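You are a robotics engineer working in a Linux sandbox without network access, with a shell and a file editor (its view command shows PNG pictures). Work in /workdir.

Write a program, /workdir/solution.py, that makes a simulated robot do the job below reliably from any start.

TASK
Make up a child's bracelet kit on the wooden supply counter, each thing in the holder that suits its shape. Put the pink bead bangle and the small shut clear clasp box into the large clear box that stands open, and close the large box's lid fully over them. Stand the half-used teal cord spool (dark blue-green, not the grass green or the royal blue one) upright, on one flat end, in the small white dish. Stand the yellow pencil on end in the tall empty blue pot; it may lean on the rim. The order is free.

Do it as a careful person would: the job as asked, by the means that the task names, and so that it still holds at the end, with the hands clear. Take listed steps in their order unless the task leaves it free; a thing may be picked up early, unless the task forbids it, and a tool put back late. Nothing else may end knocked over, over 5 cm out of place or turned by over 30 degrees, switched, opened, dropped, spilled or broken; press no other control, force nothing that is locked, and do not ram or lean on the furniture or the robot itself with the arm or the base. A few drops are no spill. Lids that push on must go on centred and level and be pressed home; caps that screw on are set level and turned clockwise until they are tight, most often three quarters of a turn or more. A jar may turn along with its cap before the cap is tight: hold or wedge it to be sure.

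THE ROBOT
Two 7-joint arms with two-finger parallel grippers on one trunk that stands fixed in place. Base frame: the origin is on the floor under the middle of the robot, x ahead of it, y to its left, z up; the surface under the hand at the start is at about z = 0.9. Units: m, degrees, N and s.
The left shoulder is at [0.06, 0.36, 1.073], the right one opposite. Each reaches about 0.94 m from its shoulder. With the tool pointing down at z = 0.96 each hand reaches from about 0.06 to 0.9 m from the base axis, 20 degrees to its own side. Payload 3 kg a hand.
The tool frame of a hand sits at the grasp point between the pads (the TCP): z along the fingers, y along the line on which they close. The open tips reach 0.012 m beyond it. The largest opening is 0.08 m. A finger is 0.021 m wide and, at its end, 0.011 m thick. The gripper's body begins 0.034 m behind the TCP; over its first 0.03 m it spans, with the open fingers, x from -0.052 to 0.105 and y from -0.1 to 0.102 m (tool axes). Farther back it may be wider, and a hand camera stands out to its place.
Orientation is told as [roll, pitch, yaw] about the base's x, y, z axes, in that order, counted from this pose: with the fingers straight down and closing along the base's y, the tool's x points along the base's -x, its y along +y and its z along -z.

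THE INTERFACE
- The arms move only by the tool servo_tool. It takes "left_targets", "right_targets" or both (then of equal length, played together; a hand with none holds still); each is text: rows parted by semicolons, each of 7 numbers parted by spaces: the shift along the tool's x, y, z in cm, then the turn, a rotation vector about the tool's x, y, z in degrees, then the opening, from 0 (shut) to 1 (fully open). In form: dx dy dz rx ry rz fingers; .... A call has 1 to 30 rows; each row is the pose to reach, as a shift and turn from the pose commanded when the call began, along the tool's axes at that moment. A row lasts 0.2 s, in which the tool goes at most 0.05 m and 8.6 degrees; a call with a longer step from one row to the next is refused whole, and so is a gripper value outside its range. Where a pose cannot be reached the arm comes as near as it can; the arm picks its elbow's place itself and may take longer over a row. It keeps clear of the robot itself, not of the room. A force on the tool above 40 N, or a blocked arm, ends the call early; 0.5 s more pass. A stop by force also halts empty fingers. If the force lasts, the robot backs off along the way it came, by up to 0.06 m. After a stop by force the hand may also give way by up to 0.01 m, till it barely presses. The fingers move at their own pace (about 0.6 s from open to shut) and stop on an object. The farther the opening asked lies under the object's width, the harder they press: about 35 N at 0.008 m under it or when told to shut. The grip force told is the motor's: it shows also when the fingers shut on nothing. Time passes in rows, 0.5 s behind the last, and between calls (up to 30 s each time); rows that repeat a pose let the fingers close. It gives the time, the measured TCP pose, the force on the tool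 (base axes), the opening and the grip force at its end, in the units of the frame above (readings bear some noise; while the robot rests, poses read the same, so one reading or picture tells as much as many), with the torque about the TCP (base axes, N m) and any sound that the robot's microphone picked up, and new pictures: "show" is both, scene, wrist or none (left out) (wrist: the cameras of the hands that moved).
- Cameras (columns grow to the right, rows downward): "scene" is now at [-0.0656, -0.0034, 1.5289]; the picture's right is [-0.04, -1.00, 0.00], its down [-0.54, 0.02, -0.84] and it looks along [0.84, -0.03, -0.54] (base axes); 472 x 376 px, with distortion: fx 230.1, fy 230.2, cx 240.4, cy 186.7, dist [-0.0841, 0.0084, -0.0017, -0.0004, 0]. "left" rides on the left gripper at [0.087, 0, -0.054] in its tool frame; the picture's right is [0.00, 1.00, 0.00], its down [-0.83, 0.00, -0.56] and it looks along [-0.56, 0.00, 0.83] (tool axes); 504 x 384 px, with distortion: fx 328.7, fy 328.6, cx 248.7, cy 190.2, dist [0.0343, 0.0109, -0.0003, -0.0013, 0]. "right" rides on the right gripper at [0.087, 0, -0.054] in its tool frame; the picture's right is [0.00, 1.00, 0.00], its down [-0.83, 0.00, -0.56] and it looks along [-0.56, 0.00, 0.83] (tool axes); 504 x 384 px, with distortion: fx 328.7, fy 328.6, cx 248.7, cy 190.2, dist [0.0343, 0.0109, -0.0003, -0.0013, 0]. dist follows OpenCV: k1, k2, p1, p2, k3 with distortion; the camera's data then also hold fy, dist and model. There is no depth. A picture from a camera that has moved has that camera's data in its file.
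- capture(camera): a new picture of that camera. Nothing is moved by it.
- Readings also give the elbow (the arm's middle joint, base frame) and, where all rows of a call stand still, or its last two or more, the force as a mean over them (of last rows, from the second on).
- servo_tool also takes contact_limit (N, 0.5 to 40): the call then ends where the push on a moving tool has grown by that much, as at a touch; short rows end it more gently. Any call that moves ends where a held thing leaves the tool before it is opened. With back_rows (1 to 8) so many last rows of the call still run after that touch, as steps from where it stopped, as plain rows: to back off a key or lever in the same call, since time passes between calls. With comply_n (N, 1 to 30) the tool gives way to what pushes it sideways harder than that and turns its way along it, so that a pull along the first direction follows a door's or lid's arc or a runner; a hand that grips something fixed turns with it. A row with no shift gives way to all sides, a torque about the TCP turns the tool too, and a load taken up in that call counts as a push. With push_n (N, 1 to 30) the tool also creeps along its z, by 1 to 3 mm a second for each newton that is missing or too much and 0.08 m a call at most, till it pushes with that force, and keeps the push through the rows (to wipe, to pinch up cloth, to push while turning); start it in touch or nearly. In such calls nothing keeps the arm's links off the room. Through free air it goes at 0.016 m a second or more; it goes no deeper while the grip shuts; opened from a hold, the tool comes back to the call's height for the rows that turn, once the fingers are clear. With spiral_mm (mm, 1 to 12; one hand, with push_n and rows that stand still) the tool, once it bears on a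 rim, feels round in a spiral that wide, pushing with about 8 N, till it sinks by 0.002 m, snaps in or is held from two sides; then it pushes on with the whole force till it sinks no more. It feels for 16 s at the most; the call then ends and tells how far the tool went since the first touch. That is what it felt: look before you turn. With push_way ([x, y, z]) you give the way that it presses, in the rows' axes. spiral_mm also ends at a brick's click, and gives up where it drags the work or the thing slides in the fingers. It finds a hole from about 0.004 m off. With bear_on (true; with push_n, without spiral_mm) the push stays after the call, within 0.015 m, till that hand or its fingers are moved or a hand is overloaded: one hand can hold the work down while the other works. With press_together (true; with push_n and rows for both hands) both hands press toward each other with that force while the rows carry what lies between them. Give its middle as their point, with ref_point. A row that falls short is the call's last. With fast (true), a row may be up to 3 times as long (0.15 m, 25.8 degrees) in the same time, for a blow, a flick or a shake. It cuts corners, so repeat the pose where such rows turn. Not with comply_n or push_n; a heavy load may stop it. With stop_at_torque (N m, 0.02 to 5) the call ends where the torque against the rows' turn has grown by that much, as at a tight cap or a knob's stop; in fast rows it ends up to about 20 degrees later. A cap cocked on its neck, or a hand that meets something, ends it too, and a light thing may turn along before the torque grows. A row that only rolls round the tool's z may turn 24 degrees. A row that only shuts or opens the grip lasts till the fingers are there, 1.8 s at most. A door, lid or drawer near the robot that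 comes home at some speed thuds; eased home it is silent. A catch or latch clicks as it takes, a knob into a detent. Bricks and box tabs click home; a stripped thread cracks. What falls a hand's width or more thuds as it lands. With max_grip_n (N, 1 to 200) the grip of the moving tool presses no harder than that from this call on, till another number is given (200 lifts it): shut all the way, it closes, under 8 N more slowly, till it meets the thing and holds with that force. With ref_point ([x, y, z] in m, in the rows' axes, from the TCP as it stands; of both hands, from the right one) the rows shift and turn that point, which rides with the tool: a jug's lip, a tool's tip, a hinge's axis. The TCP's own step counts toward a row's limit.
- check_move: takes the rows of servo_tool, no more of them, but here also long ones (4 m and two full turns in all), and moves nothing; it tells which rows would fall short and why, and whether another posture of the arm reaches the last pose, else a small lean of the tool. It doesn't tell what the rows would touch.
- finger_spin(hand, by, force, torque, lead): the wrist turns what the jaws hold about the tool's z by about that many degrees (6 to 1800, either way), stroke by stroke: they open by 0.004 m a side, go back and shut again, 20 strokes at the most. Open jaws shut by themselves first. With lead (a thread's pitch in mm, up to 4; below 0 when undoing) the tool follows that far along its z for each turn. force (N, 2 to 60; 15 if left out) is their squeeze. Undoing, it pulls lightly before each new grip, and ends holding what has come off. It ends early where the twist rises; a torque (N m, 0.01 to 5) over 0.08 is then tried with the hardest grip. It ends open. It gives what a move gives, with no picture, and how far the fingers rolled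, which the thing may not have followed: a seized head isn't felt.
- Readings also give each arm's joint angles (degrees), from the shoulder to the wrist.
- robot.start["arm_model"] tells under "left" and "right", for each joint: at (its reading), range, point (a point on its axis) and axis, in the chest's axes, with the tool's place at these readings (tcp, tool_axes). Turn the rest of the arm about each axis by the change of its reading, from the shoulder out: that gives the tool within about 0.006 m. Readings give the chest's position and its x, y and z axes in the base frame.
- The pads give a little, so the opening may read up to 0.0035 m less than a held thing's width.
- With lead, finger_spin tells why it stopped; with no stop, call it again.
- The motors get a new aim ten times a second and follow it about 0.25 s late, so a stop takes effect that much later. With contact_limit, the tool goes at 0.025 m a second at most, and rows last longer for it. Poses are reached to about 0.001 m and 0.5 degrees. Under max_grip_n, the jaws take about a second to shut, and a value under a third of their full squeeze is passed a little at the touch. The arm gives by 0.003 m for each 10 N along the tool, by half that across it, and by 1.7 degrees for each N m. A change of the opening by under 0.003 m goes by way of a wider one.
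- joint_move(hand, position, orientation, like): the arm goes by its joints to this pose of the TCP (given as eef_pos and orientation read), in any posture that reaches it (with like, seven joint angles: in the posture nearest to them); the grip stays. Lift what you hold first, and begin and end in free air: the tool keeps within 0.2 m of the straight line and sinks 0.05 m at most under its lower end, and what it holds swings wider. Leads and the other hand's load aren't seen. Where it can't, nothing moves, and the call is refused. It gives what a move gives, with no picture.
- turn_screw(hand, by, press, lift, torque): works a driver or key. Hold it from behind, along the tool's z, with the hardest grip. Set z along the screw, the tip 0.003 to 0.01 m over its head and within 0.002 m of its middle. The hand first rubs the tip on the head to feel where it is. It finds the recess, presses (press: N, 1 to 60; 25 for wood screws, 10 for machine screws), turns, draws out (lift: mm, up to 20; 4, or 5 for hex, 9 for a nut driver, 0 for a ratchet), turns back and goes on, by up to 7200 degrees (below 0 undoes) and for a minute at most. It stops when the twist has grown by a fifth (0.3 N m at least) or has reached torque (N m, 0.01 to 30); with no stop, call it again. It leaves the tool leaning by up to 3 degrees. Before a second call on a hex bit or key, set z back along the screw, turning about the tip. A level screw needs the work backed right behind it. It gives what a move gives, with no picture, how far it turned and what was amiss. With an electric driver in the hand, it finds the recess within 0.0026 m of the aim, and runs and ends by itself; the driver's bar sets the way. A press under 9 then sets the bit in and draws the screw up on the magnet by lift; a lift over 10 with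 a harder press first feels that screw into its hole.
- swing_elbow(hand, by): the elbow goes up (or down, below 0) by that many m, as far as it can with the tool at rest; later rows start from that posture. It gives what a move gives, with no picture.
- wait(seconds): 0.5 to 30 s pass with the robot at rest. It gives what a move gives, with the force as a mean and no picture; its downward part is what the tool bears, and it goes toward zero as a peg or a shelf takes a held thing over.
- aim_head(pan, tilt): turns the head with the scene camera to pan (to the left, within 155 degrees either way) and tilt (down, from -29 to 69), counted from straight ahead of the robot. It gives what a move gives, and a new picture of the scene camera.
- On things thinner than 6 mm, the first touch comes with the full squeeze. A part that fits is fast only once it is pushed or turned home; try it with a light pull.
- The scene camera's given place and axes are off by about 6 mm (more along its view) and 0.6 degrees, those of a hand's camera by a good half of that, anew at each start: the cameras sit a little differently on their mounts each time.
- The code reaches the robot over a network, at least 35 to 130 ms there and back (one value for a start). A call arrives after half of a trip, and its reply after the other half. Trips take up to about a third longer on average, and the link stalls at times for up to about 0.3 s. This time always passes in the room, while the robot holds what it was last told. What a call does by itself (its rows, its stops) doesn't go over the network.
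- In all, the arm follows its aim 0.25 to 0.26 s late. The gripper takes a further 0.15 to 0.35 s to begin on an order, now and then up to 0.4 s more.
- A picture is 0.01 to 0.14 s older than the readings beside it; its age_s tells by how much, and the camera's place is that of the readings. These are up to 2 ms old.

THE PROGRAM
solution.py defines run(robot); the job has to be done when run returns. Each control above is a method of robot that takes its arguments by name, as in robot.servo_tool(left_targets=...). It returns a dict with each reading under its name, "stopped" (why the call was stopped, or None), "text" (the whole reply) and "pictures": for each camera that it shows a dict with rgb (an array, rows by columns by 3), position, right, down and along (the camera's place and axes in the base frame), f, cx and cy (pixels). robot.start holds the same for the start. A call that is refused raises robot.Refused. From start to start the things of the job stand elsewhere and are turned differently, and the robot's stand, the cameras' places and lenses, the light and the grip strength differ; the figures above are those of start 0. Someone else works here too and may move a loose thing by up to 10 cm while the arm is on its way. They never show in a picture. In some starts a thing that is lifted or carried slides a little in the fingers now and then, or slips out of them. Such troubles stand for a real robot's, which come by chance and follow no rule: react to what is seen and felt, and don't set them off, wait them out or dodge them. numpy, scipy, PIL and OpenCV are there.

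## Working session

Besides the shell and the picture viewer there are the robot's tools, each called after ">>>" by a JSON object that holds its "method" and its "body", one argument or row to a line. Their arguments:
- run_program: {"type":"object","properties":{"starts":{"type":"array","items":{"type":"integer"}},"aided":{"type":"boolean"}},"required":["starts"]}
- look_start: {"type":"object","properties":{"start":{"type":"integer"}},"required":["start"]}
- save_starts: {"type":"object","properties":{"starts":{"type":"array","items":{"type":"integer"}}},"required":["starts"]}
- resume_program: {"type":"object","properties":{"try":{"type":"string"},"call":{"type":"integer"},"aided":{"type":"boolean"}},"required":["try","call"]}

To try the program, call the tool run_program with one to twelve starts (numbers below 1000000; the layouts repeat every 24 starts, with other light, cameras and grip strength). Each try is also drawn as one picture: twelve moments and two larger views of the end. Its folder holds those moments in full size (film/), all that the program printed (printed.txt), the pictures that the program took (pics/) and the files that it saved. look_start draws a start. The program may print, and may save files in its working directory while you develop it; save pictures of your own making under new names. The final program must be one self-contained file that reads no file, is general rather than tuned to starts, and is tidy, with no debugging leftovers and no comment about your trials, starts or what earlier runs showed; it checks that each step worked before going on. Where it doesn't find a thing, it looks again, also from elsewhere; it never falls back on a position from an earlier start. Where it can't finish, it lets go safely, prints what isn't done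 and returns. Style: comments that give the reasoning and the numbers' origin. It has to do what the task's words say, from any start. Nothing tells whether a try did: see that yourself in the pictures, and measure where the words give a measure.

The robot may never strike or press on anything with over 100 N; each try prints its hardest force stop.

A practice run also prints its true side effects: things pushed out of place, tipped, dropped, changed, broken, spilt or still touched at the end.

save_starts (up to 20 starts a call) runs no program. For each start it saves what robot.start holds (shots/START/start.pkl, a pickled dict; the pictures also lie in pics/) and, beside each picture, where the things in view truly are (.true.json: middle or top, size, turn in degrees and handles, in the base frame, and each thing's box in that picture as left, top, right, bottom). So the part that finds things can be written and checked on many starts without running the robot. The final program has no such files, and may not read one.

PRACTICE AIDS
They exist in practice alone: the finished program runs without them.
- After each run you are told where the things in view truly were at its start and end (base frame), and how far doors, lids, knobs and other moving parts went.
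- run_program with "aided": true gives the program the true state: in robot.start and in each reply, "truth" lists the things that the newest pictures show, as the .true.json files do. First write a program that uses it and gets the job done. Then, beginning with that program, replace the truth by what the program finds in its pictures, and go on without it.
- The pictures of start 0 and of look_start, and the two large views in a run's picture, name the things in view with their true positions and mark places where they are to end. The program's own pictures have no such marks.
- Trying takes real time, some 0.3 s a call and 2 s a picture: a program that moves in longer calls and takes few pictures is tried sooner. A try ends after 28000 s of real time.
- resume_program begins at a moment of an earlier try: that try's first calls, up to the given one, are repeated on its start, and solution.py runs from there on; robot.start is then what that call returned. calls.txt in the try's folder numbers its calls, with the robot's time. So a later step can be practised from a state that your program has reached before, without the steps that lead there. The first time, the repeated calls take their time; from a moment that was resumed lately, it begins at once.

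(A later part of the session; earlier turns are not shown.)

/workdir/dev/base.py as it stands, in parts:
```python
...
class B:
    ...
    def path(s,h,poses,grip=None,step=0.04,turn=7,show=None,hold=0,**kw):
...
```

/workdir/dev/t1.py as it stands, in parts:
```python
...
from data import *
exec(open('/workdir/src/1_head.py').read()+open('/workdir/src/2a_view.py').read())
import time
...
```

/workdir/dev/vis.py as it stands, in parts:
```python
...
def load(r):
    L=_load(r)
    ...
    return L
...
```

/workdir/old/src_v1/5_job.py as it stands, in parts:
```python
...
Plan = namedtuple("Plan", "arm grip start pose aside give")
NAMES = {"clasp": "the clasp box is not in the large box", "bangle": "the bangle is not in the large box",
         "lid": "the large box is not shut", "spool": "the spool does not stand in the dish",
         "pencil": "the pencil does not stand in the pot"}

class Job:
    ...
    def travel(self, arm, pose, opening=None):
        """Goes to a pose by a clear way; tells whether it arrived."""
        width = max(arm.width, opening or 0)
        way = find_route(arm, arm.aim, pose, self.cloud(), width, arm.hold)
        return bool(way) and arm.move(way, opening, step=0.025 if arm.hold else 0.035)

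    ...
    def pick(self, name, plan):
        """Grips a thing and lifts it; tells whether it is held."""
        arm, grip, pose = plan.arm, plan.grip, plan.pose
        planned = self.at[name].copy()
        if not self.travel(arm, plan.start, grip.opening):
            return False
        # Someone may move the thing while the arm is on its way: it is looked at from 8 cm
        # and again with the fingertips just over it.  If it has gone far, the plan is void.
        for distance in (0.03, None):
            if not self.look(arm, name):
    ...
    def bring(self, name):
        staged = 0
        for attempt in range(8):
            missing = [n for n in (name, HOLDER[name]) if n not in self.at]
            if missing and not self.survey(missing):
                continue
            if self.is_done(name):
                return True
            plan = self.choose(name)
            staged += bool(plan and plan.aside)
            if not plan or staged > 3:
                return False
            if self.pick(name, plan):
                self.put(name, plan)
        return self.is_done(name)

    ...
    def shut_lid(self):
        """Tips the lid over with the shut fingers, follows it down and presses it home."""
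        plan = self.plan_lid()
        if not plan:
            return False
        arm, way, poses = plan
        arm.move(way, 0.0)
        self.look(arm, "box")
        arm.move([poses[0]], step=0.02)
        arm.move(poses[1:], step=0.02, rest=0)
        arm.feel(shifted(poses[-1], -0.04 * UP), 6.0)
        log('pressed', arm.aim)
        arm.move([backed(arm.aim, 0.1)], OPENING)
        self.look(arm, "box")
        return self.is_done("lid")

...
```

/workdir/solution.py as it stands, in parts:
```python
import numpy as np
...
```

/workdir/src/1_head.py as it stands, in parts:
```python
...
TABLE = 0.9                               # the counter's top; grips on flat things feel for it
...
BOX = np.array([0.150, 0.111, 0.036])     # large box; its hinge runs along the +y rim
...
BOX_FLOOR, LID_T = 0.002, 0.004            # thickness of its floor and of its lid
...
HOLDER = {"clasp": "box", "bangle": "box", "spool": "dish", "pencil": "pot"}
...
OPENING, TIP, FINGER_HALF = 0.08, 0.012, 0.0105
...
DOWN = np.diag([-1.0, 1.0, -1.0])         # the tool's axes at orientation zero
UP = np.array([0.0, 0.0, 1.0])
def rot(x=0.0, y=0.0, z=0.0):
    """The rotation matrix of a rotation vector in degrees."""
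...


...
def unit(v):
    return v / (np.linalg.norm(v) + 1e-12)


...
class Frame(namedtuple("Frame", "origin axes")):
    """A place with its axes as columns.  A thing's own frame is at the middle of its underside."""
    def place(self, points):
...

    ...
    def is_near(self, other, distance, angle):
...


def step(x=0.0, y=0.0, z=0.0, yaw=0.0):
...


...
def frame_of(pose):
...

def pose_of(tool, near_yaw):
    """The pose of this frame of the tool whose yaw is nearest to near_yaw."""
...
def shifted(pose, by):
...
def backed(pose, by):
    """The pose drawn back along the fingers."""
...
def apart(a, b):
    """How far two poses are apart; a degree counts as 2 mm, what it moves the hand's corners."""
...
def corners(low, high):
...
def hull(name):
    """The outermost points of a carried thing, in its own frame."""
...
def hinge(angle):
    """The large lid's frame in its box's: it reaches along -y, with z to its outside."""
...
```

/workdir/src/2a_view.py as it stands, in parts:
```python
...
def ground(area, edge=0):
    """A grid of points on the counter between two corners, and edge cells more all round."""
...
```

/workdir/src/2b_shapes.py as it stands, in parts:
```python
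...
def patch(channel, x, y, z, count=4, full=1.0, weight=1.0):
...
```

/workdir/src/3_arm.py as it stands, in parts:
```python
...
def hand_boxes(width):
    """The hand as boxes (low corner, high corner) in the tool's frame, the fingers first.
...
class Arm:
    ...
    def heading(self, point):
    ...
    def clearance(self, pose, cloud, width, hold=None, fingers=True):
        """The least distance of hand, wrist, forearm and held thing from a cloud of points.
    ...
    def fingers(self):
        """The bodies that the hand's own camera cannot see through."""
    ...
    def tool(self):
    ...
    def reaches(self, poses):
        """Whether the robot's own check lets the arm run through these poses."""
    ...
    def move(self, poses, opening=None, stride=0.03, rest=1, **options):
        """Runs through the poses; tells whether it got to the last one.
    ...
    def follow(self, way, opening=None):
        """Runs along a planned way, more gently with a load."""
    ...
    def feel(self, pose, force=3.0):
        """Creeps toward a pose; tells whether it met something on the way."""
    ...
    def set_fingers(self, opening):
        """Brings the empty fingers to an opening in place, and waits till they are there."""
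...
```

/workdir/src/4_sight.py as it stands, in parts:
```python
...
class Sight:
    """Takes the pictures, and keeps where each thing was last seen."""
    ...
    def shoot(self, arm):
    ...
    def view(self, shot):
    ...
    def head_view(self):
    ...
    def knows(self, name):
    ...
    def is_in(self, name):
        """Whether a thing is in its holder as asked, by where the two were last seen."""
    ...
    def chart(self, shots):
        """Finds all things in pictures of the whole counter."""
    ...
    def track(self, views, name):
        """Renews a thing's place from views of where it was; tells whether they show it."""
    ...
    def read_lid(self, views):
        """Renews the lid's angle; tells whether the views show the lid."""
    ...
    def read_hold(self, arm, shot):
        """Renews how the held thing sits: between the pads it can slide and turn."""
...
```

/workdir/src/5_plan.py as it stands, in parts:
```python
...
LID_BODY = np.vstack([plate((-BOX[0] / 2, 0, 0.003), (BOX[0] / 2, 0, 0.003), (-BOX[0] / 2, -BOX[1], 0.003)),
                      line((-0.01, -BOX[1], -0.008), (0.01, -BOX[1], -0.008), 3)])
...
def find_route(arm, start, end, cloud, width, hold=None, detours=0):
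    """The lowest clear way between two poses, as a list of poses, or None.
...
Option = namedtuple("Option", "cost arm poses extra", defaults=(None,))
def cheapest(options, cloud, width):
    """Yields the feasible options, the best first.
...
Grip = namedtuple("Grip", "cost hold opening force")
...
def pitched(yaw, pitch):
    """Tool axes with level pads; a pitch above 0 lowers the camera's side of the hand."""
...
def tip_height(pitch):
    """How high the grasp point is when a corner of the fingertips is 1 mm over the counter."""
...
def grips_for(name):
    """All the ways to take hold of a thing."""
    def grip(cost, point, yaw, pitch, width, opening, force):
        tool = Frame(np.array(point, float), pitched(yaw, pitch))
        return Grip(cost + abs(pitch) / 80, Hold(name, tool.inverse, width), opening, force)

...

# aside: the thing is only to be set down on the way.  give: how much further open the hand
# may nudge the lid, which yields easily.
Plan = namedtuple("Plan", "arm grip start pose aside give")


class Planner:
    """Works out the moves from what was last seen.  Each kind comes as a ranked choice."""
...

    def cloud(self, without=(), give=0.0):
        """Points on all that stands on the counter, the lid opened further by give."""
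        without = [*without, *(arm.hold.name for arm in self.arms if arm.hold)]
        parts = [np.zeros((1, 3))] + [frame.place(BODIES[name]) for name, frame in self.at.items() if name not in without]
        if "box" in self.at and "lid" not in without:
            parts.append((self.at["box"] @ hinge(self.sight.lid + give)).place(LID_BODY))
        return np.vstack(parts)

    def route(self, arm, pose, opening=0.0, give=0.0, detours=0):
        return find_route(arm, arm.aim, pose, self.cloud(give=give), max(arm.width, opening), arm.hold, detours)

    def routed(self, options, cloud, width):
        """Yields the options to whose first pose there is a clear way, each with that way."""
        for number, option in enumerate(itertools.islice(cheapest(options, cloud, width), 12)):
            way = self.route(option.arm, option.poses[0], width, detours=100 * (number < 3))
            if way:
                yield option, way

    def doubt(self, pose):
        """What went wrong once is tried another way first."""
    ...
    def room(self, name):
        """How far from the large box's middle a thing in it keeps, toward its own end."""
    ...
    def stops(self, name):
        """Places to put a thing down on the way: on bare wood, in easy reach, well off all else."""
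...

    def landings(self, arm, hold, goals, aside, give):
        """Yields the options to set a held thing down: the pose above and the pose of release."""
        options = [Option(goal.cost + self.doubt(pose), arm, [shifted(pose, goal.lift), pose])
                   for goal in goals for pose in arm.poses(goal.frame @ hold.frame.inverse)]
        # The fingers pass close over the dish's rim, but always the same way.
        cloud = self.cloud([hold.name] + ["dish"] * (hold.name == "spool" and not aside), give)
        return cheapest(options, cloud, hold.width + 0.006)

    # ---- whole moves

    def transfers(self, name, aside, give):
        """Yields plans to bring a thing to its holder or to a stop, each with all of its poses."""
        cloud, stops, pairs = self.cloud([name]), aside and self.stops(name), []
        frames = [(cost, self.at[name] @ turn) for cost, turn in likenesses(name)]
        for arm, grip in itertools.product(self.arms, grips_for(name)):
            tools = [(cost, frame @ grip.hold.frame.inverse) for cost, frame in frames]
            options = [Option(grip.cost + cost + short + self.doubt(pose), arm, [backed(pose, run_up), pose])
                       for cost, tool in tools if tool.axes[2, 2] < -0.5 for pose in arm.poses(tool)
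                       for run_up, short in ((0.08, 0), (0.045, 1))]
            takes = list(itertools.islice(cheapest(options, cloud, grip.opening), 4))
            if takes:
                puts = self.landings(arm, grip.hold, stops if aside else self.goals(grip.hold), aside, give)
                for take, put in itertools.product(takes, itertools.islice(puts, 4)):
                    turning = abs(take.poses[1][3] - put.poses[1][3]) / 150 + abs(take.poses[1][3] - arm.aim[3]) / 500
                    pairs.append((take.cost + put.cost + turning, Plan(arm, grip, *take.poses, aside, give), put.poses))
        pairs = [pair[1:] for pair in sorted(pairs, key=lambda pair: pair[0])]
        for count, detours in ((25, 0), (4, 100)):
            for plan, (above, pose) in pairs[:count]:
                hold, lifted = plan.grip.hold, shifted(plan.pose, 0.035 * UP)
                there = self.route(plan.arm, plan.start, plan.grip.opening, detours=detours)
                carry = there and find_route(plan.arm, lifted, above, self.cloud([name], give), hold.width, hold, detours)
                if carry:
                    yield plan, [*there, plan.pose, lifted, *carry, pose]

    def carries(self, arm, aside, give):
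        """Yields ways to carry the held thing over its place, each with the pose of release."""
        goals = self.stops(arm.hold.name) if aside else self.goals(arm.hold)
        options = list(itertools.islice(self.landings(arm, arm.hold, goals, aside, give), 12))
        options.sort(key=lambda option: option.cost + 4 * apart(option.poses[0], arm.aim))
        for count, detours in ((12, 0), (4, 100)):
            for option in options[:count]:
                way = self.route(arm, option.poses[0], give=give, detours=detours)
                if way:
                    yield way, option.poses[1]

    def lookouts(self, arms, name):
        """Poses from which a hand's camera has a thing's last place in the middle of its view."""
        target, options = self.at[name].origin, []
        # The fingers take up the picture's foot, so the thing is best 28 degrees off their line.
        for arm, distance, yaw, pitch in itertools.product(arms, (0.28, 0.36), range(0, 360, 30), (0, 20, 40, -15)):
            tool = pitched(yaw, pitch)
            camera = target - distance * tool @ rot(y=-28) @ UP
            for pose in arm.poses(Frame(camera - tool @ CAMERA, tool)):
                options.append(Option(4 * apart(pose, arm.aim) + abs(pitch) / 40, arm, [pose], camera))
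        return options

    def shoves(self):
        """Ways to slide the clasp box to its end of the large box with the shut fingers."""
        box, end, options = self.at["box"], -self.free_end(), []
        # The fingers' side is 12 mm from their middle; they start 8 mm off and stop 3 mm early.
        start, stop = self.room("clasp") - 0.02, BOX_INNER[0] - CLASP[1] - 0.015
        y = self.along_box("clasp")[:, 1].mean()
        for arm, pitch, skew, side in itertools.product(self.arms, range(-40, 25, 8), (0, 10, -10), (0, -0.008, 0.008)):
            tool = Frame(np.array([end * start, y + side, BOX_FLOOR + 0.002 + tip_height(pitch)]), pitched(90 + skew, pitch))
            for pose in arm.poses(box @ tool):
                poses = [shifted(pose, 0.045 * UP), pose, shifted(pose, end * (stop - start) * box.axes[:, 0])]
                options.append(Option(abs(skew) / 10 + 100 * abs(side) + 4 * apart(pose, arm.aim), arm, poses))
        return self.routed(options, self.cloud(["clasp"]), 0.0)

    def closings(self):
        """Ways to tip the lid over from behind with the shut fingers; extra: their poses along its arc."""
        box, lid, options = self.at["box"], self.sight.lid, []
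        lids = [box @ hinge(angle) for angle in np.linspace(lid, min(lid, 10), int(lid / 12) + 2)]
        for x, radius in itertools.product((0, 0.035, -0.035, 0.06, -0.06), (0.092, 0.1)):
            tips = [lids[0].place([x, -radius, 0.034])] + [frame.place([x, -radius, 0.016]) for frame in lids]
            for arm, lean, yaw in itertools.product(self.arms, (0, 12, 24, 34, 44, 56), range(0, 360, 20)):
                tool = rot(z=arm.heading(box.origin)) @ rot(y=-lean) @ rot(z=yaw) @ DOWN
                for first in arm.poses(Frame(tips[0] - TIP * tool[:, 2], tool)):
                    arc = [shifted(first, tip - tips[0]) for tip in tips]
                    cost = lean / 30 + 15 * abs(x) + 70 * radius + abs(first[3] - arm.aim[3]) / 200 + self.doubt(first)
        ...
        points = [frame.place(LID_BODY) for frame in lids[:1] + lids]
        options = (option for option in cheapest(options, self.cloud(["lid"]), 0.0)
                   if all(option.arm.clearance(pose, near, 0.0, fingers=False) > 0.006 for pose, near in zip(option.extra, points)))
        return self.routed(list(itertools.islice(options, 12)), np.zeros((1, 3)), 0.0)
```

```bash
cd /workdir && python3 - <<'E'
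p='src/5_plan.py'; s=open(p).read()
s=s.replace("return Grip(cost + abs(pitch) / 80, Hold","return Grip(cost, Hold")
s=s.replace('''    def routed(self, options, cloud, width):
        """Yields the options to whose first pose there is a clear way, each with that way."""
        for number, option in enumerate(itertools.islice(cheapest(options, cloud, width), 12)):
            way = self.route(option.arm, option.poses[0], width, detours=100 * (number < 3))
            if way:
                yield option, way
''','''    def routed(self, options, give=0.0):
        """Yields those of the first options to whose first pose there is a clear way, with that way."""
        options = list(itertools.islice(options, 12))
        for count, detours in ((12, 0), (4, 100)):
            for option in options[:count]:
                way = self.route(option.arm, option.poses[0], give=give, detours=detours)
                if way:
                    yield option, way
''')
s=s.replace('''        """Yields ways to carry the held thing over its place, each with the pose of release."""
        goals = self.stops(arm.hold.name) if aside else self.goals(arm.hold)
        options = list(itertools.islice(self.landings(arm, arm.hold, goals, aside, give), 12))
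        options.sort(key=lambda option: option.cost + 4 * apart(option.poses[0], arm.aim))
        for count, detours in ((12, 0), (4, 100)):
            for option in options[:count]:
                way = self.route(arm, option.poses[0], give=give, detours=detours)
                if way:
                    yield way, option.poses[1]
''','''        """Ways to bring the held thing to its place, the nearer ones first."""
        goals = self.stops(arm.hold.name) if aside else self.goals(arm.hold)
        options = itertools.islice(self.landings(arm, arm.hold, goals, aside, give), 24)
        return self.routed(sorted(options, key=lambda option: option.cost + 4 * apart(option.poses[0], arm.aim)), give)
''')
s=s.replace('''    def lookouts(self, arms, name):
        """Poses from which a hand's camera has a thing's last place in the middle of its view."""
''','''    def lookouts(self, arms, name, used):
        """Ways to bring a thing's last place into the middle of a hand camera's view.

        used: the places of the cameras that have looked already.
        """
''').replace('''                options.append(Option(4 * apart(pose, arm.aim) + abs(pitch) / 40, arm, [pose], camera))
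        return options
''','''                if all(np.linalg.norm(camera - other) > 0.14 for other in used):
                    options.append(Option(4 * apart(pose, arm.aim) + abs(pitch) / 40, arm, [pose]))
        return self.routed(cheapest(options, self.cloud(), OPENING))
''')
s=s.replace('''return self.routed(options, self.cloud(["clasp"]), 0.0)''','''return self.routed(cheapest(options, self.cloud(["clasp"]), 0.0))''')
s=s.replace('''        options = (option for option in cheapest(options, self.cloud(["lid"]), 0.0)
                   if all(option.arm.clearance(pose, near, 0.0, fingers=False) > 0.006 for pose, near in zip(option.extra, points)))
        return self.routed(list(itertools.islice(options, 12)), np.zeros((1, 3)), 0.0)
''','''        return self.routed(option._replace(poses=option.poses[:1] + option.extra)
                           for option in cheapest(options, self.cloud(["lid"]), 0.0)
                           if all(option.arm.clearance(pose, near, 0.0, fingers=False) > 0.006
                                  for pose, near in zip(option.extra, points)))
''').replace('''"""Ways to tip the lid over from behind with the shut fingers; extra: their poses along its arc."""''','''"""Ways to tip the lid over from behind with the shut fingers, and to follow its arc."""''')
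open(p,'w').write(s)
E
cat > src/6_job.py <<'E'


# ------------------------------------------------------------------------------ the job

STEPS = {"clasp": "the clasp box is not in the large box", "bangle": "the bangle is not in the large box",
         "lid": "the large box is not shut", "spool": "the spool does not stand in the dish",
         "pencil": "the pencil does not stand in the pot"}
# From 0.35 m over these places the hands' cameras have the whole counter in view, most of it twice.
SURVEY = {"right": ((0.42, -0.40), (0.55, -0.40), (0.58, -0.14), (0.42, -0.14)),
          "left": ((0.42, 0.30), (0.56, 0.24), (0.46, 0.04))}


class Job:
    def __init__(self, robot):
        self.robot = robot
        self.arms = [Arm(robot, "right"), Arm(robot, "left")]
        self.sight = Sight(robot, self.arms)
        self.planner = Planner(self.sight, self.arms)
        self.at = self.sight.at
        self.turns = itertools.cycle((0, 20, -20))      # each survey looks from other angles
        self.pressed = False                            # the lid was felt to be home

    # ---- moving about

    def travel(self, arm, pose, opening=None):
        """Goes to a pose by a clear way; tells whether it arrived."""
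        way = self.planner.route(arm, pose, opening or 0.0, detours=100)
        return bool(way) and arm.follow(way, opening)

    def withdraw(self, arm):
        """Goes back as it came, out of a tight place, until there is a clear way on."""
        while arm.trail and not self.planner.route(arm, arm.home):
            arm.move([arm.trail.pop()])

    def park(self, arm):
        for _ in range(3):
            if apart(arm.aim, arm.home) > 0.03:
                self.withdraw(arm)
                self.travel(arm, arm.home)

    def use(self, arm):
        """Takes the other arm out of this one's way."""
        for other in self.arms:
            if other is not arm:
                self.park(other)

    def first(self, choices):
        """The first (option, way) that the robot's own check lets pass."""
        for option, way in choices:
            self.use(option.arm)
            if option.arm.reaches(way + option.poses[1:]):
                return option, way
        return None, None

    # ---- looking

    def survey(self):
        turn, shots = next(self.turns), []
        for arm in self.arms:
            self.use(arm)
            self.withdraw(arm)
            for x, y in SURVEY[arm.side]:
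                if self.travel(arm, np.array([x, y, TABLE + 0.35, turn, 0, 0]), OPENING):
                    shots.append(self.sight.shoot(arm))
        for arm in self.arms:
            self.park(arm)
        if shots:
            self.sight.chart(shots)

    def look(self, arm, *names):
        """Renews the places of things from where the hand is; tells whether it saw them all."""
        views = [self.sight.view(self.sight.shoot(arm))]
        return all([self.sight.track(views, name) for name in names])

    def views_of(self, name, arms):
        """Yields ever more views of a thing's last place, each new one from another side."""
        views = []
        for arm in arms:
            # What has been moved may stand anywhere near: straight up is the safe way out.
            raised = shifted(arm.aim, (TABLE + 0.18 - arm.aim[2]) * UP)
            if raised[2] > arm.aim[2] + 0.02 and self.planner.route(arm, raised) and arm.reaches([raised]):
                self.travel(arm, raised)
        for _ in range(3):
            option, way = self.first(self.planner.lookouts(arms, name, [view.eye for view in views]))
            if option and option.arm.follow(way):
                views.append(self.sight.view(self.sight.shoot(option.arm)))
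                yield views

    def seek(self, name, arms):
        """Looks for a thing round its last place; tells whether it was found."""
        return any(self.sight.track(views[-1:], name) or (len(views) > 1 and self.sight.track(views, name))
                   for views in self.views_of(name, arms))

    def locate(self, name):
        """Makes sure of a thing's place, by as wide a search as it takes."""
        if name in self.sight.unsure and name in self.at:
            self.seek(name, self.arms)
        for _ in range(2):
            if not self.sight.knows(name):
                self.survey()
        return self.sight.knows(name)

    # ---- picking up

    def choose(self, name):
        """The best plan to bring a thing to its holder; failing that, to a stop on the way."""
        kinds = [(False, 0.0)] + [(False, 12.0)] * (HOLDER[name] == "box") + [(True, 0.0)]
        for aside, give in kinds:
            for plan, poses in self.planner.transfers(name, aside, give):
                self.use(plan.arm)
                if plan.arm.reaches(poses):
                    return plan
        return None

    def pick(self, plan):
        """Grips a thing and lifts it; tells whether it is held."""
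        arm, grip, name = plan.arm, plan.grip, plan.grip.hold.name
        planned, cloud, pose = self.at[name], self.planner.cloud([name]), plan.pose
        if not self.travel(arm, plan.start, grip.opening):
            self.sight.unsure.add(name)
            return False
        # Someone may move the thing while the arm is on its way: it is looked at from 8 cm
        # and again with the fingertips just over it.  If it has gone far, the plan is void.
        for distance in (0.03, 0.022):
            if not (self.look(arm, name) and self.at[name].is_near(planned, 0.015, 12)):
                break
            pose = pose_of(self.at[name] @ planned.inverse @ frame_of(plan.pose), pose[3])
            if arm.clearance(pose, cloud, grip.opening) < 0.002 or not arm.move([backed(pose, distance)], stride=0.02):
                break
        else:
            if self.take(arm, grip, pose):
                return True
            self.sight.unsure.add(name)
        arm.move([shifted(pose, plan.start[:3] - plan.pose[:3])], stride=0.02)
        if not self.sight.knows(name):
            self.look(arm, name)
        return False

    def take(self, arm, grip, pose):
        """Goes down the last bit, shuts the fingers and lifts."""
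        hold = grip.hold
        # Flat things need the tips right down on the counter, which is felt for.
        met = arm.feel(pose if hold.name == "spool" else backed(pose, -0.006))
        if not met or arm.aim[2] < pose[2] + 0.003:
            if met:
                arm.move([shifted(arm.aim, 0.001 * UP)], rest=0)
            # The thing's height in the hand follows from where the hand has stopped.
            hold = hold._replace(frame=frame_of(shifted(pose, (arm.aim[2] - pose[2]) * UP)).inverse @ frame_of(pose) @ hold.frame)
            arm.grip(grip.force)
            # The pads give by up to 3.5 mm.
            if abs(arm.width - hold.width) < 0.0045:
                arm.hold = hold
                arm.move([shifted(arm.aim, 0.035 * UP)], stride=0.012)
                return self.still_holds(arm)
            arm.set_fingers(grip.opening)
        self.planner.failed.append(pose)
        return False

    def still_holds(self, arm):
        hold = arm.hold
        if arm.width < hold.width - 0.005:
            print(f"The {hold.name} slipped out of the fingers.")
            arm.hold = None
            below = arm.tool @ hold.frame
            self.at[hold.name] = step(*below.origin[:2], TABLE, below.yaw * (hold.name in YAWS))
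            self.sight.unsure.add(hold.name)
            arm.set_fingers(min(hold.width + 0.02, OPENING))
        return bool(arm.hold)

    # ---- setting down

    def put(self, arm, aside, give=0.0):
        """Brings the held thing to its holder, or to a stop, and lets go of it there."""
        name, checked = arm.hold.name, False
        for attempt in range(10):
            aside = aside or attempt >= 7 or not self.sight.knows(HOLDER[name])
            option, way = self.first(self.planner.carries(arm, aside, give))
            if not option:
                if aside:
                    self.withdraw(arm)
                aside, give = aside or give > 0, 12.0 * (not aside)
                continue
            # The hand only goes down from where it has just seen the holder and its load.
            ready = checked and apart(arm.aim, option.poses[0]) < 0.025
            arrived = arm.move(way, stride=0.02) if ready else arm.follow(way)
            if not self.still_holds(arm):
                return
            checked = arrived and not ready and self.check(arm, aside)
            if arrived and ready and self.land(arm, *option.poses, aside):
                return
            if not self.still_holds(arm):
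                return

    def check(self, arm, aside):
        """Looks at the held thing and its holder; tells whether the hand is still over that."""
        name, holder = arm.hold.name, HOLDER[arm.hold.name]
        if name == "pencil":
            # With the hand tipped over, only the head's camera has the pot in view.
            views = [self.sight.head_view()]
        else:
            shot = self.sight.shoot(arm)
            self.sight.read_hold(arm, shot)
            views = [self.sight.view(shot)]
        if aside or self.sight.track(views, holder):
            return True
        self.seek(holder, [arm])
        return False

    def land(self, arm, above, pose, aside):
        """Lowers the held thing till it bears and lets go; tells whether it did."""
        name, holder = arm.hold.name, HOLDER[arm.hold.name]
        way = unit(above[:3] - pose[:3])
        if name == "pencil" and not aside:
            met = arm.feel(shifted(pose, 0.06 * way))
        else:
            met = not arm.move([shifted(pose, 0.045 * way)], stride=0.02, rest=0)
        if not met:
            arm.feel(shifted(pose, -0.004 * way))
        if arm.width < arm.hold.width - 0.005:
            return False
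        # A thing that stops well short of its place has met a rim.
        landed = arm.aim[2] < pose[2] + {"spool": 0.008, "pencil": 0.02}.get(name, 0.022)
        if landed and name == "pencil" and not aside:
            before = self.at[holder]
            landed = self.sight.track([self.sight.head_view()], holder) and self.at[holder].is_near(before, 0.025, 1)
        if not landed:
            self.planner.failed.append(pose)
            arm.move([above], stride=0.02)
            return False
        arm.move([shifted(arm.aim, 0.001 * UP)], rest=0)
        hold, pose = arm.hold, arm.aim
        arm.set_fingers(min(arm.width + (0.03 if name == "pencil" else 0.008), OPENING))
        arm.hold = None
        left = frame_of(pose) @ hold.frame
        floor = TABLE if aside else TABLE + {"box": BOX_FLOOR, "dish": DISH_FLOOR, "pot": 0}[holder]
        self.at[name] = step(*left.place(HALF[name][2] * UP)[:2], floor, left.yaw * (name in YAWS))
        self.sight.unsure.add(name)
        if name == "pencil" and not aside:
            arm.move([backed(pose, 0.06)], stride=0.015)
        else:
            arm.move([shifted(pose, 0.022 * UP), above], stride=0.012)
            self.look(arm, *[holder] * (not aside), name)
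        self.withdraw(arm)
        return True

    def make_room(self):
        """Slides the clasp box to its end of the large box, so that the bangle lies beside it."""
        if not self.sight.is_in("clasp") or self.planner.room("clasp") >= 0.019:
            return
        option, way = self.first(self.planner.shoves())
        if not option:
            return
        arm, (above, behind, end) = option.arm, option.poses
        if not arm.follow(way):
            return
        arm.set_fingers(0.0)
        before = self.at["clasp"]
        if self.look(arm, "box", "clasp") and self.at["clasp"].is_near(before, 0.004, 5):
            if not arm.feel(behind):
                arm.feel(end, 4.0)
                pushed = unit(end[:3] - behind[:3])
                self.at["clasp"] = step(*pushed * max((arm.aim - behind)[:3] @ pushed - 0.008, 0)) @ before
                arm.move([shifted(arm.aim, -0.008 * pushed)], rest=0)
            arm.move([shifted(arm.aim, 0.06 * UP)], stride=0.02)
            self.look(arm, "box", "clasp")
        self.withdraw(arm)

    def bring(self, name):
        """Takes a thing to its holder, and again as often as it is seen not to be there."""
        for _ in range(10):
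            if not (self.locate(HOLDER[name]) and self.locate(name)) or self.sight.is_in(name):
                return
            if HOLDER[name] == "box" and self.sight.lid < 60:
                return
            if name == "bangle":
                self.make_room()
            plan = self.choose(name)
            if not plan:
                return
            if self.pick(plan):
                self.put(plan.arm, plan.aside, plan.give)
            if plan.arm.hold:
                self.let_go(plan.arm)

    def let_go(self, arm):
        """The last resort with a load: straight down till it bears."""
        lowest = (arm.tool @ arm.hold.frame).place(hull(arm.hold.name))[:, 2].min()
        pose, name = arm.aim, arm.hold.name
        arm.feel(shifted(pose, (TABLE - lowest) * UP))
        self.at[name] = step(*(arm.tool @ arm.hold.frame).origin[:2], TABLE)
        self.sight.unsure.add(name)
        arm.set_fingers(min(arm.width + 0.01, OPENING))
        arm.hold = None
        arm.move([pose], stride=0.02)

    # ---- the lid

    def shut_lid(self):
        """Tips the lid over with the shut fingers, follows it down and presses it home."""
        for _ in range(5):
            if not (self.locate("box") and self.is_done("clasp") and self.is_done("bangle")) or self.is_done("lid"):
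                return
            option, way = self.first(self.planner.closings())
            if not option:
                return
            arm, planned, (_, behind, *arc) = option.arm, self.at["box"], option.poses
            if not (arm.follow(way, 0.0) and self.look(arm, "box") and self.at["box"].is_near(planned, 0.008, 5)):
                continue
            if not arm.feel(behind):
                arm.move(arc, stride=0.004, rest=0, contact_limit=5.0)
                met = arm.feel(shifted(arm.aim, -0.04 * UP), 6.0)
                lowest = arm.tool.place(corners(*hand_boxes(0.0)[0]))[:, 2].min()
                self.pressed = met and abs(lowest - TABLE - BOX[2] - LID_T) < 0.005
            arm.move([backed(arm.aim, 0.03)], stride=0.015)
            self.planner.failed.append(behind)
            # Till the lid is seen, it has to be kept clear of as if it stood open.
            if self.pressed:
                self.sight.lid = 0
            for views in self.views_of("box", [arm]):
                if self.sight.track(views[-1:], "box") and self.sight.read_lid(views[-1:]):
                    break

    # ---- all of it

    def is_done(self, step_name):
        if step_name == "lid":
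            return self.pressed and self.sight.lid < 8
        return self.sight.is_in(step_name)

    def work(self):
        # Tilted 40 degrees, the head has the counter in the middle of its view.
        self.robot.aim_head(pan=0, tilt=40)
        self.survey()
        # What could not be done may be possible once the other things are out of the way.
        for name in list(STEPS) * 2:
            try:
                self.shut_lid() if name == "lid" else self.bring(name)
            except self.robot.Refused as refusal:
                print(f"A move was refused: {refusal}")
                for arm in self.arms:
                    if arm.hold:
                        self.let_go(arm)
        for arm in self.arms:
            self.park(arm)
        missing = [text for name, text in STEPS.items() if not self.is_done(name)]
        print("Not done: " + "; ".join(missing) + "." if missing else "The kit is made up.")


def run(robot):
    Job(robot).work()
E
cat > dev/build.sh <<'E'
cd /workdir
cat src/[1-6]*.py > solution.py
if [ "$1" = dev ]; then cat dev/patch.py >> solution.py; fi
python3 -c "import ast;ast.parse(open('solution.py').read())"
E
cat > dev/offplan.py <<'E'
import sys,pickle,json,time,numpy as np,os
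sys.path.insert(0,'/workdir/dev')
exec(''.join(open('/workdir/src/'+f).read() for f in sorted(os.listdir('/workdir/src')) if f[0] in '123456'))
np.set_printoptions(precision=2,suppress=True,linewidth=200)
TN={'box':'card box','clasp':'clasp box','bangle':'bead bangle','spool':'half-used cord spool','dish':'sorting dish','pencil':'pencil','pot':'spare tool pot'}
OFF={0:(0,0),1:(.05,0),2:(0,-.05),3:(.05,0),4:(0,0),5:(.05,.05),6:(.1,0),7:(0,0),8:(.05,0),9:(.1,0),10:(.05,0),11:(.1,0),12:(0,0),13:(.05,0),14:(.05,0),15:(.05,-.05),16:(.1,0),17:(0,.05),18:(.05,.05),19:(.05,-.05),20:(0,.05),21:(.05,0),22:(0,0),23:(.05,-.05)}
class R: pass
Arm.reaches=lambda s,p:True
Job.use=lambda s,a:None
def job(s):
    r=R(); r.start=pickle.load(open(f'/workdir/shots/{s}/start.pkl','rb')); th={}
    for c in ['scene','left','right']:
        for t in json.load(open(f'/workdir/shots/{s}/pics/000_{c}.true.json'))['things']: th[t['name']]=t
    j=Job(r); off=np.array(OFF[s])
    for n,t in TN.items(): j.at[n]=step(*th[t]['centre'][:2],TABLE,th[t]['yaw'] if n in YAWS else 0)
    j.at['bottle']=step(*(off+[.82,-.34]),TABLE,10); j.at['jar']=step(*(off+[0.8,0.21]),TABLE); j.at['lamp']=step(*(off+[0.89,-0.71]),TABLE)
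    j.sight.lid=100; g=ground(COUNTER)[...,:2]-off
    j.sight.wood=(g[...,0]>.41)&(g[...,1]>-.47)&(g[...,1]<.36)
    for a in j.arms: a.aim=a.home.copy()
    return j
def sim(j):
    out=''
    for n in ('clasp','shove','bangle','lid','spool','pencil'):
        t=time.time()
        if n in('shove','lid'):
            if not j.sight.is_in('clasp'): continue
            o,way=j.first(j.planner.shoves() if n=='shove' else j.planner.closings())
            out+=' | %s %s'%(n,'%s%.1f'%(o.arm.side[0],o.cost) if o else 'NONE')
            if n=='lid': j.sight.lid=0
            elif o: j.at['clasp']=step(*(o.poses[2]-o.poses[1])[:3]*(1-.008/np.linalg.norm((o.poses[2]-o.poses[1])[:3])))@j.at['clasp']
        else:
            out+=' | '+n
            for k in range(3):
                p=j.choose(n)
                if not p: out+=' NOPLAN'; break
                a=p.arm; a.hold=p.grip.hold; a.aim=shifted(p.pose,.035*UP); a.reading=dict(a.reading); a.reading[a.side+'_grip_width']=a.hold.width
                o,way=j.first(j.planner.carries(a,p.aside,p.give))
                if not o: out+=' NOCARRY'; a.hold=None; a.aim=a.home.copy(); break
                out+=' %s%s%s%.1f h%.0f'%(a.side[0],'A'*p.aside,'G'*(p.give>0),o.cost,100*(max(q[2] for q in way)-TABLE))
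                f=frame_of(o.poses[1])@a.hold.frame
                j.at[n]=f if n=='pencil' else step(*f.place(HALF[n][2]*UP)[:2],TABLE+.002*(not p.aside),f.yaw*(n in YAWS)); a.hold=None; a.aim=o.poses[0]
                if not p.aside: break
                a.aim=a.home.copy()
            if not j.sight.is_in(n): out+=' NOTIN'
            if n!='clasp':
                for a in j.arms: a.aim=a.home.copy()
        if time.time()-t>5: out+=' t=%.0f'%(time.time()-t)
    return out
if __name__=='__main__':
  for s in map(int,sys.argv[1:]): print(s,sim(job(s)),flush=True)
E
export OMP_NUM_THREADS=1; (python3 dev/offplan.py $(seq 0 11) > dev/a.txt 2>&1 &) ; python3 dev/offplan.py $(seq 12 23) > dev/b.txt 2>&1; sleep 20; cat dev/a.txt dev/b.txt
```

```text
0  | clasp r0.9 h20 t=9 | shove r1.0 | bangle l1.4 h12 | lid r6.4 | spool r0.4 h12 | pencil l1.2 h28
1  | clasp rG3.8 h29 t=59 | shove NONE | bangle NOPLAN NOTIN t=41 | lid r8.0 | spool r0.0 h12 | pencil l1.2 h28
2  | clasp r1.2 h9 t=10 | shove r1.0 | bangle r1.6 h9 | lid l6.4 | spool r0.2 h12 | pencil l1.2 h28
3  | clasp r0.9 h9 | shove r1.0 | bangle r1.4 h9 | lid r8.2 | spool l0.2 h12 | pencil l1.2 h28
4  | clasp r3.1 h23 t=14 | shove r2.9 | bangle l1.6 h20 t=6 | lid r6.5 | spool l0.3 h12 | pencil l1.2 h28
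5  | clasp r0.9 h9 t=6 | shove r1.0 | bangle r1.4 h9 | lid l8.0 | spool l0.0 h12 | pencil l1.2 h28
12  | clasp r2.8 h9 t=13 | shove NONE | bangle r3.4 h29 t=5 | lid r7.7 | spool l0.0 h12 | pencil l0.9 h28
13  | clasp r0.9 h9 t=7 | shove r1.0 | bangle r1.4 h9 | lid r7.6 | spool l0.0 h12 | pencil l1.2 h28
14  | clasp r1.6 h20 t=11 | shove r1.9 | bangle r2.0 h20 | lid r6.5 | spool l0.4 h12 | pencil l1.2 h28
15  | clasp r0.9 h9 t=7 | shove r1.0 | bangle r1.4 h16 | lid r6.5 | spool r2.2 h12 | pencil r1.3 h29
16  | clasp r1.9 h12 | shove r1.0 | bangle r1.4 h9 | lid l6.4 | spool l0.8 h12 | pencil l1.4 h28
17  | clasp r0.9 h9 t=6 | shove r1.0 | bangle r1.4 h9 | lid r6.4 | spool r0.7 h12 | pencil l1.2 h28
18  | clasp r0.9 h20 | shove r1.0 | bangle r1.5 h20 | lid r6.4 | spool l0.0 h12 | pencil l1.2 h28
19  | clasp r1.1 h29 t=10 | shove r1.1 | bangle r1.5 h16 | lid r6.5 | spool l0.4 h12 | pencil l1.2 h28
20  | clasp rG5.0 h9 | shove r1.1 | bangle r1.4 h9 | lid l6.4 | spool r0.0 h12 | pencil l1.2 h28
21  | clasp r1.5 h20 | shove r1.0 | bangle r1.6 h20 | lid r6.4 | spool l0.4 h12 | pencil l1.2 h29
22  | clasp r0.9 h9 | shove r1.0 | bangle r1.4 h9 | lid r6.5 | spool l0.7 h12 | pencil l1.2 h28
23  | clasp r1.0 h9 t=12 | shove r1.0 | bangle r1.5 h9 t=5 | lid r6.5 | spool r0.2 h12 | pencil l1.2 h28
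```

```bash
cd /workdir && sleep 45; tail -n 6 dev/a.txt; python3 - <<'E'
import sys; sys.path.insert(0,'/workdir/dev')
from offplan import *
for s in range(24):
    j=job(s); print(s,'box',j.at['box'].origin[:2],round(j.at['box'].yaw),'clasp',j.at['clasp'].origin[:2],round(j.at['clasp'].yaw),'bottle',j.at['bottle'].origin[:2])
import cProfile,pstats
j=job(4); cProfile.run('sim(j)','/tmp/p'); pstats.Stats('/tmp/p').sort_stats('tottime').print_stats(14)
E
```

```text
4  | clasp r3.1 h23 t=14 | shove r2.9 | bangle l1.6 h20 t=6 | lid r6.5 | spool l0.3 h12 | pencil l1.2 h28
5  | clasp r0.9 h9 t=6 | shove r1.0 | bangle r1.4 h9 | lid l8.0 | spool l0.0 h12 | pencil l1.2 h28
6  | clasp r1.8 h16 t=9 | shove r2.5 | bangle r1.9 h20 | lid r6.5 | spool l0.8 h12 | pencil l1.2 h28
7  | clasp r1.0 h9 t=6 | shove r1.0 | bangle r1.5 h9 | lid r6.5 | spool l0.4 h12 | pencil l1.2 h28
8  | clasp r0.9 h16 | shove r1.0 | bangle r1.4 h9 | lid r6.5 | spool r0.8 h12 | pencil r1.2 h28
9  | clasp rA2.5 h16 r1.1 h12 t=13 | shove r1.0 | bangle r1.4 h20 t=6 | lid r6.5 | spool r1.6 h12 | pencil l1.2 h28
0 box [ 0.61 -0.18] -171 clasp [ 0.49 -0.42] -37 bottle [ 0.82 -0.34]
1 box [ 0.85 -0.14] 95 clasp [ 0.58 -0.2 ] 149 bottle [ 0.87 -0.34]
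2 box [ 0.54 -0.01] 25 clasp [ 0.65 -0.39] 61 bottle [ 0.82 -0.39]
3 box [ 0.76 -0.09] -49 clasp [ 0.65 -0.35] 125 bottle [ 0.87 -0.34]
4 box [ 0.68 -0.  ] 162 clasp [ 0.67 -0.16] -53 bottle [ 0.82 -0.34]
5 box [ 0.74 -0.06] -57 clasp [ 0.66 -0.25] 99 bottle [ 0.87 -0.29]
6 box [ 0.73 -0.02] -179 clasp [ 0.59 -0.34] -164 bottle [ 0.92 -0.34]
7 box [ 0.54 -0.15] -66 clasp [ 0.64 -0.41] -112 bottle [ 0.82 -0.34]
8 box [ 0.59 -0.21] -5 clasp [ 0.76 -0.25] -8 bottle [ 0.87 -0.34]
9 box [ 0.74 -0.32] 92 clasp [ 0.89 -0.57] -81 bottle [ 0.92 -0.34]
10 box [ 0.62 -0.21] 29 clasp [ 0.76 -0.41] -96 bottle [ 0.87 -0.34]
11 box [ 0.8  -0.13] -89 clasp [ 0.69 -0.21] -60 bottle [ 0.92 -0.34]
12 box [ 0.81 -0.19] -12 clasp [ 0.56 -0.12] -89 bottle [ 0.82 -0.34]
13 box [ 0.74 -0.18] -84 clasp [ 0.57 -0.33] -46 bottle [ 0.87 -0.34]
14 box [ 0.63 -0.07] -178 clasp [ 0.6  -0.33] -97 bottle [ 0.87 -0.34]
15 box [ 0.65 -0.23] -130 clasp [ 0.8  -0.54] 29 bottle [ 0.87 -0.39]
16 box [ 0.59 -0.09] -7 clasp [ 0.8  -0.35] 119 bottle [ 0.92 -0.34]
17 box [0.52 0.02] -15 clasp [ 0.54 -0.35] -147 bottle [ 0.82 -0.29]
18 box [ 0.56 -0.16] -110 clasp [ 0.75 -0.13] 170 bottle [ 0.87 -0.29]
19 box [ 0.57 -0.26] -109 clasp [ 0.72 -0.37] -178 bottle [ 0.87 -0.39]
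20 box [ 0.52 -0.05] 47 clasp [ 0.73 -0.37] -72 bottle [ 0.82 -0.29]
21 box [ 0.72 -0.12] 98 clasp [ 0.64 -0.29] -24 bottle [ 0.87 -0.34]
22 box [ 0.66 -0.24] -53 clasp [ 0.76 -0.53] -79 bottle [ 0.82 -0.34]
23 box [ 0.55 -0.15] -83 clasp [ 0.75 -0.55] -79 bottle [ 0.87 -0.39]
Mon Dec 21 10:03:14 2026    /tmp/p

         10426224 function calls (10422064 primitive calls) in 33.805 seconds

   Ordered by: internal time
   List reduced from 185 to 14 due to restriction <14>

   ncalls  tottime  percall  cumtime  percall filename:lineno(function)
    14081    7.597    0.001   20.240    0.001 <string>:593(clearance)
    39231    3.131    0.000    9.683    0.000 <string>:552(skeleton)
   236098    2.386    0.000    2.386    0.000 {Rodrigues}
    89269    1.992    0.000    1.992    0.000 {built-in method numpy._core._multiarray_umath.c_einsum}
   456810    1.348    0.000    4.704    0.000 <string>:63(unit)
   603837    1.029    0.000    1.029    0.000 {method 'dot' of 'numpy.ndarray' objects}
   236098    0.994    0.000    3.380    0.000 <string>:53(rot)
    25150    0.956    0.000    8.115    0.000 <string>:569(strain)
    95127    0.869    0.000    3.674    0.000 <string>:104(axes)
    20208    0.844    0.000    0.844    0.000 <string>:77(local)
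   116444    0.650    0.000    0.650    0.000 {method 'reduce' of 'numpy.ufunc' objects}
```

```bash
cd /workdir && python3 - <<'E'
import re
p='src/1_head.py'; s=open(p).read()
s=s.replace("return v / (np.linalg.norm(v) + 1e-12)","return v / ((v @ v) ** 0.5 + 1e-12)")
open(p,'w').write(s)
p='src/5_plan.py'; s=open(p).read()
s=s.replace('''# aside: the thing is only to be set down on the way.  give: how much further open the hand
# may nudge the lid, which yields easily.
Plan = namedtuple("Plan", "arm grip start pose aside give")
''','''# aside: the thing is only to be set down on the way.
Plan = namedtuple("Plan", "arm grip start pose aside")
WIDE = 126                                # the lid's hinge holds it up to 45 degrees off upright
''')
s=s.replace('''    def cloud(self, without=(), give=0.0):
        """Points on all that stands on the counter, the lid opened further by give."""''','''    def cloud(self, without=(), lid=None):
        """Points on all that stands on the counter, the lid as it is or at a given angle."""''')
s=s.replace("hinge(self.sight.lid + give)","hinge(lid or self.sight.lid)")
s=s.replace('''    def route(self, arm, pose, opening=0.0, give=0.0, detours=0):
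        return find_route(arm, arm.aim, pose, self.cloud(give=give), max''','''    def route(self, arm, pose, opening=0.0, detours=0):
        return find_route(arm, arm.aim, pose, self.cloud(), max''')
s=s.replace("def routed(self, options, give=0.0):","def routed(self, options):").replace("give=give, detours=detours","detours=detours")
s=s.replace("def landings(self, arm, hold, goals, aside, give):","def landings(self, arm, hold, goals, aside=False, lid=None):").replace('''(hold.name == "spool" and not aside), give)''','''(hold.name == "spool" and not aside), lid)''')
s=s.replace("def transfers(self, name, aside, give):","def transfers(self, name, aside):").replace("self.goals(grip.hold), aside, give)","self.goals(grip.hold), aside)").replace("*take.poses, aside, give)","*take.poses, aside)").replace("self.cloud([name], give)","cloud")
s=s.replace("def carries(self, arm, aside, give):","def carries(self, arm, aside):").replace("goals, aside, give), 24)","goals, aside), 24)").replace("arm.aim)), give)","arm.aim)))")
s=s.replace('''    # ---- whole moves
''','''    def lid_is_in_the_way(self):
        """Whether the hand would get into the large box much better with the lid wide open."""
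        def cost(lid):
            return min((option.cost for grip in grips_for("bangle") for arm in self.arms for option in
                        itertools.islice(self.landings(arm, grip.hold, self.goals(grip.hold), lid=lid), 1)), default=99)
        return self.sight.lid < WIDE - 12 and cost(None) > cost(WIDE) + 1.2

    # ---- whole moves
''')
a=s.index("        for arm, pitch, skew, side in itertools.product(self.arms, range(-40, 25, 8)"); b=s.index("            for pose in arm.poses(box @ tool):")
s=s[:a]+'''        for arm, pitch, roll, skew, side in itertools.product(self.arms, range(-40, 25, 8), (0, 7, 14), (0, 10, -10), (0, -0.008)):
            tool = Frame(np.array([end * start, y + side, BOX_FLOOR + 0.003 + tip_height(pitch)]),
                         rot(y=-end * roll) @ pitched(90 + skew, pitch))
'''+s[b:]
a=s.index("    def closings(self):")
s=s[:a]+'''    def swings(self, angle):
        """Ways to push the lid round to an angle with the shut fingers, near its free edge.

        The poses are: above, beside the lid, and along its arc.
        """
        box, lid, options = self.at["box"], self.sight.lid, []
        side = -1 if angle == WIDE else 1
        lids = [box @ hinge(a) for a in np.linspace(lid, angle, int(abs(lid - angle) / 12) + 2)]
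        for x, radius in itertools.product((0, 0.035, -0.035, 0.06, -0.06), (0.092, 0.1)):
            # The lid's face is 4 mm off its hinge, and the fingers' side 12 mm off their middle.
            tips = [frame.place([x, -radius, 0.002 + side * gap]) for frame, gap in zip(lids[:1] + lids, [0.032] + [0.014] * len(lids))]
            for arm, lean, yaw in itertools.product(self.arms, (0, 12, 24, 34, 44, 56), range(0, 360, 20)):
                tool = rot(z=arm.heading(box.origin)) @ rot(y=-lean) @ rot(z=yaw) @ DOWN
                for first in arm.poses(Frame(tips[0] - TIP * tool[:, 2], tool)):
                    arc = [shifted(first, tip - tips[0]) for tip in tips]
                    cost = lean / 30 + 15 * abs(x) + 70 * radius + abs(first[3] - arm.aim[3]) / 200 + self.doubt(first)
                    options.append(Option(cost, arm, [backed(first, 0.035), first, arc[len(arc) // 2], arc[-1]], arc))
        points = [frame.place(LID_BODY) for frame in lids[:1] + lids]

        def is_neat(arm, arc):
            """The fingers come in clear of the lid, and nothing else touches it as it turns."""
            return (min(arm.clearance(backed(arc[0], by), points[0], 0.0) for by in (0, 0.018)) > 0.004
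                    and all(arm.clearance(pose, near, 0.0, fingers=False) > 0.006 for pose, near in zip(arc, points)))

        return self.routed(option._replace(poses=option.poses[:1] + option.extra)
                           for option in cheapest(options, self.cloud(["lid"]), 0.0) if is_neat(option.arm, option.extra))
'''
open(p,'w').write(s)

p='src/6_job.py'; s=open(p).read()
s=s.replace('''        kinds = [(False, 0.0)] + [(False, 12.0)] * (HOLDER[name] == "box") + [(True, 0.0)]
        for aside, give in kinds:
            for plan, poses in self.planner.transfers(name, aside, give):''','''        for aside in (False, True):
            for plan, poses in self.planner.transfers(name, aside):''')
s=s.replace("def put(self, arm, aside, give=0.0):","def put(self, arm, aside):").replace("carries(arm, aside, give)","carries(arm, aside)").replace('''                aside, give = aside or give > 0, 12.0 * (not aside)
''','''                aside = True
''').replace("plan.aside, plan.give)","plan.aside)")
s=s.replace('''            if HOLDER[name] == "box" and self.sight.lid < 60:
                return
''','''            if HOLDER[name] == "box" and self.sight.lid < 60:
                return
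            if HOLDER[name] == "box" and self.planner.lid_is_in_the_way():
                self.swing_lid(WIDE)
''')
a=s.index("    def shut_lid(self):"); b=s.index("    # ---- all of it")
s=s[:a]+'''    def swing_lid(self, angle):
        """Pushes the lid wide open, or tips it over, follows it down and presses it home."""
        option, way = self.first(self.planner.swings(angle))
        if not option:
            return
        arm, planned, (_, beside, *arc) = option.arm, self.at["box"], option.poses
        if not (arm.follow(way, 0.0) and self.look(arm, "box") and self.at["box"].is_near(planned, 0.008, 5)):
            return
        self.planner.failed.append(beside)
        # The lid yields to under 1 N; 5 N mean that something else is in the way.
        if not arm.feel(beside) and arm.move(arc, stride=0.005, rest=0, contact_limit=5.0):
            self.sight.lid = angle
            if angle < WIDE:
                met = arm.feel(shifted(arm.aim, -0.04 * UP), 6.0)
                lowest = arm.tool.place(corners(*hand_boxes(0.0)[0]))[:, 2].min()
                self.pressed = met and abs(lowest - TABLE - BOX[2] - LID_T) < 0.005
        arm.move([backed(arm.aim, 0.04)], stride=0.015)
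        for views in self.views_of("box", [arm]):
            if self.sight.read_lid(views[-1:]) or (self.sight.track(views[-1:], "box") and self.sight.read_lid(views[-1:])):
                break

    def shut_lid(self):
        for _ in range(4):
            if self.is_done("clasp") and self.is_done("bangle") and not self.is_done("lid") and self.locate("box"):
                self.swing_lid(min(self.sight.lid, 10))

'''+s[b:]
open(p,'w').write(s)
p='dev/offplan.py'; s=open(p).read()
s=s.replace("j.planner.closings()","j.planner.swings(10)").replace(",p.aside,p.give)",",p.aside)").replace("'G'*(p.give>0)","''")
s=s.replace("    out=''\n","""    out=''; t=time.time()
    if j.planner.lid_is_in_the_way():
        o,way=j.first(j.planner.swings(WIDE)); out+=' WIDE %s'%('%s%.1f'%(o.arm.side[0],o.cost) if o else 'NONE')
        if o: j.sight.lid=WIDE
    out+=' t=%.0f'%(time.time()-t)
""")
open(p,'w').write(s)
E
grep -n give src/5_plan.py src/6_job.py
export OMP_NUM_THREADS=1; python3 dev/offplan.py 1 9 10 11 > dev/a.txt 2>&1 & python3 dev/offplan.py 12 20 21 4 6 > dev/b.txt 2>&1; wait; cat dev/a.txt dev/b.txt
```

```text
src/5_plan.py:52:    a way may draw back toward the robot, which gives reach and leads round tall things.
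src/5_plan.py:229:        """Points on all that stands on the counter, the lid as it is or at a given angle."""
src/6_job.py:149:            # The pads give by up to 3.5 mm.
1  WIDE r7.1 t=7 | clasp r3.4 h20 t=12 | shove r2.9 | bangle r2.8 h20 | lid r8.3 | spool r0.0 h12 | pencil l1.2 h28
9  t=3 | clasp rA2.5 h16 r1.1 h12 t=16 | shove r1.0 | bangle r1.4 h20 t=9 | lid r6.5 | spool r1.6 h12 | pencil l1.2 h28 t=5
10  t=5 | clasp r1.0 h20 t=6 | shove r1.0 | bangle r1.4 h9 | lid r6.6 | spool r0.4 h12 | pencil l1.2 h28
11  t=2 | clasp rA0.9 h6 r1.0 h9 t=8 | shove r1.0 | bangle r1.4 h9 | lid r9.9 | spool l0.7 h12 | pencil l1.2 h28
12  t=5 | clasp r2.8 h9 t=16 | shove NONE | bangle r3.4 h29 t=7 | lid r8.3 | spool l0.0 h12 | pencil l0.9 h28
20  t=3 | clasp rA0.8 h6 r0.9 h9 t=13 | shove r1.0 | bangle r1.4 h9 t=6 | lid l6.5 | spool r0.0 h12 | pencil l1.2 h28
21  t=5 | clasp r1.5 h20 | shove r1.0 | bangle r1.6 h20 | lid r6.4 | spool l0.4 h12 | pencil l1.2 h29
4  t=5 | clasp r3.1 h23 t=15 | shove r2.9 | bangle l1.6 h20 t=5 | lid r6.7 | spool l0.3 h12 | pencil l1.2 h28
6  t=3 | clasp r1.8 h16 t=7 | shove r2.5 | bangle r1.9 h20 | lid r6.7 | spool l0.8 h12 | pencil l1.2 h28
```

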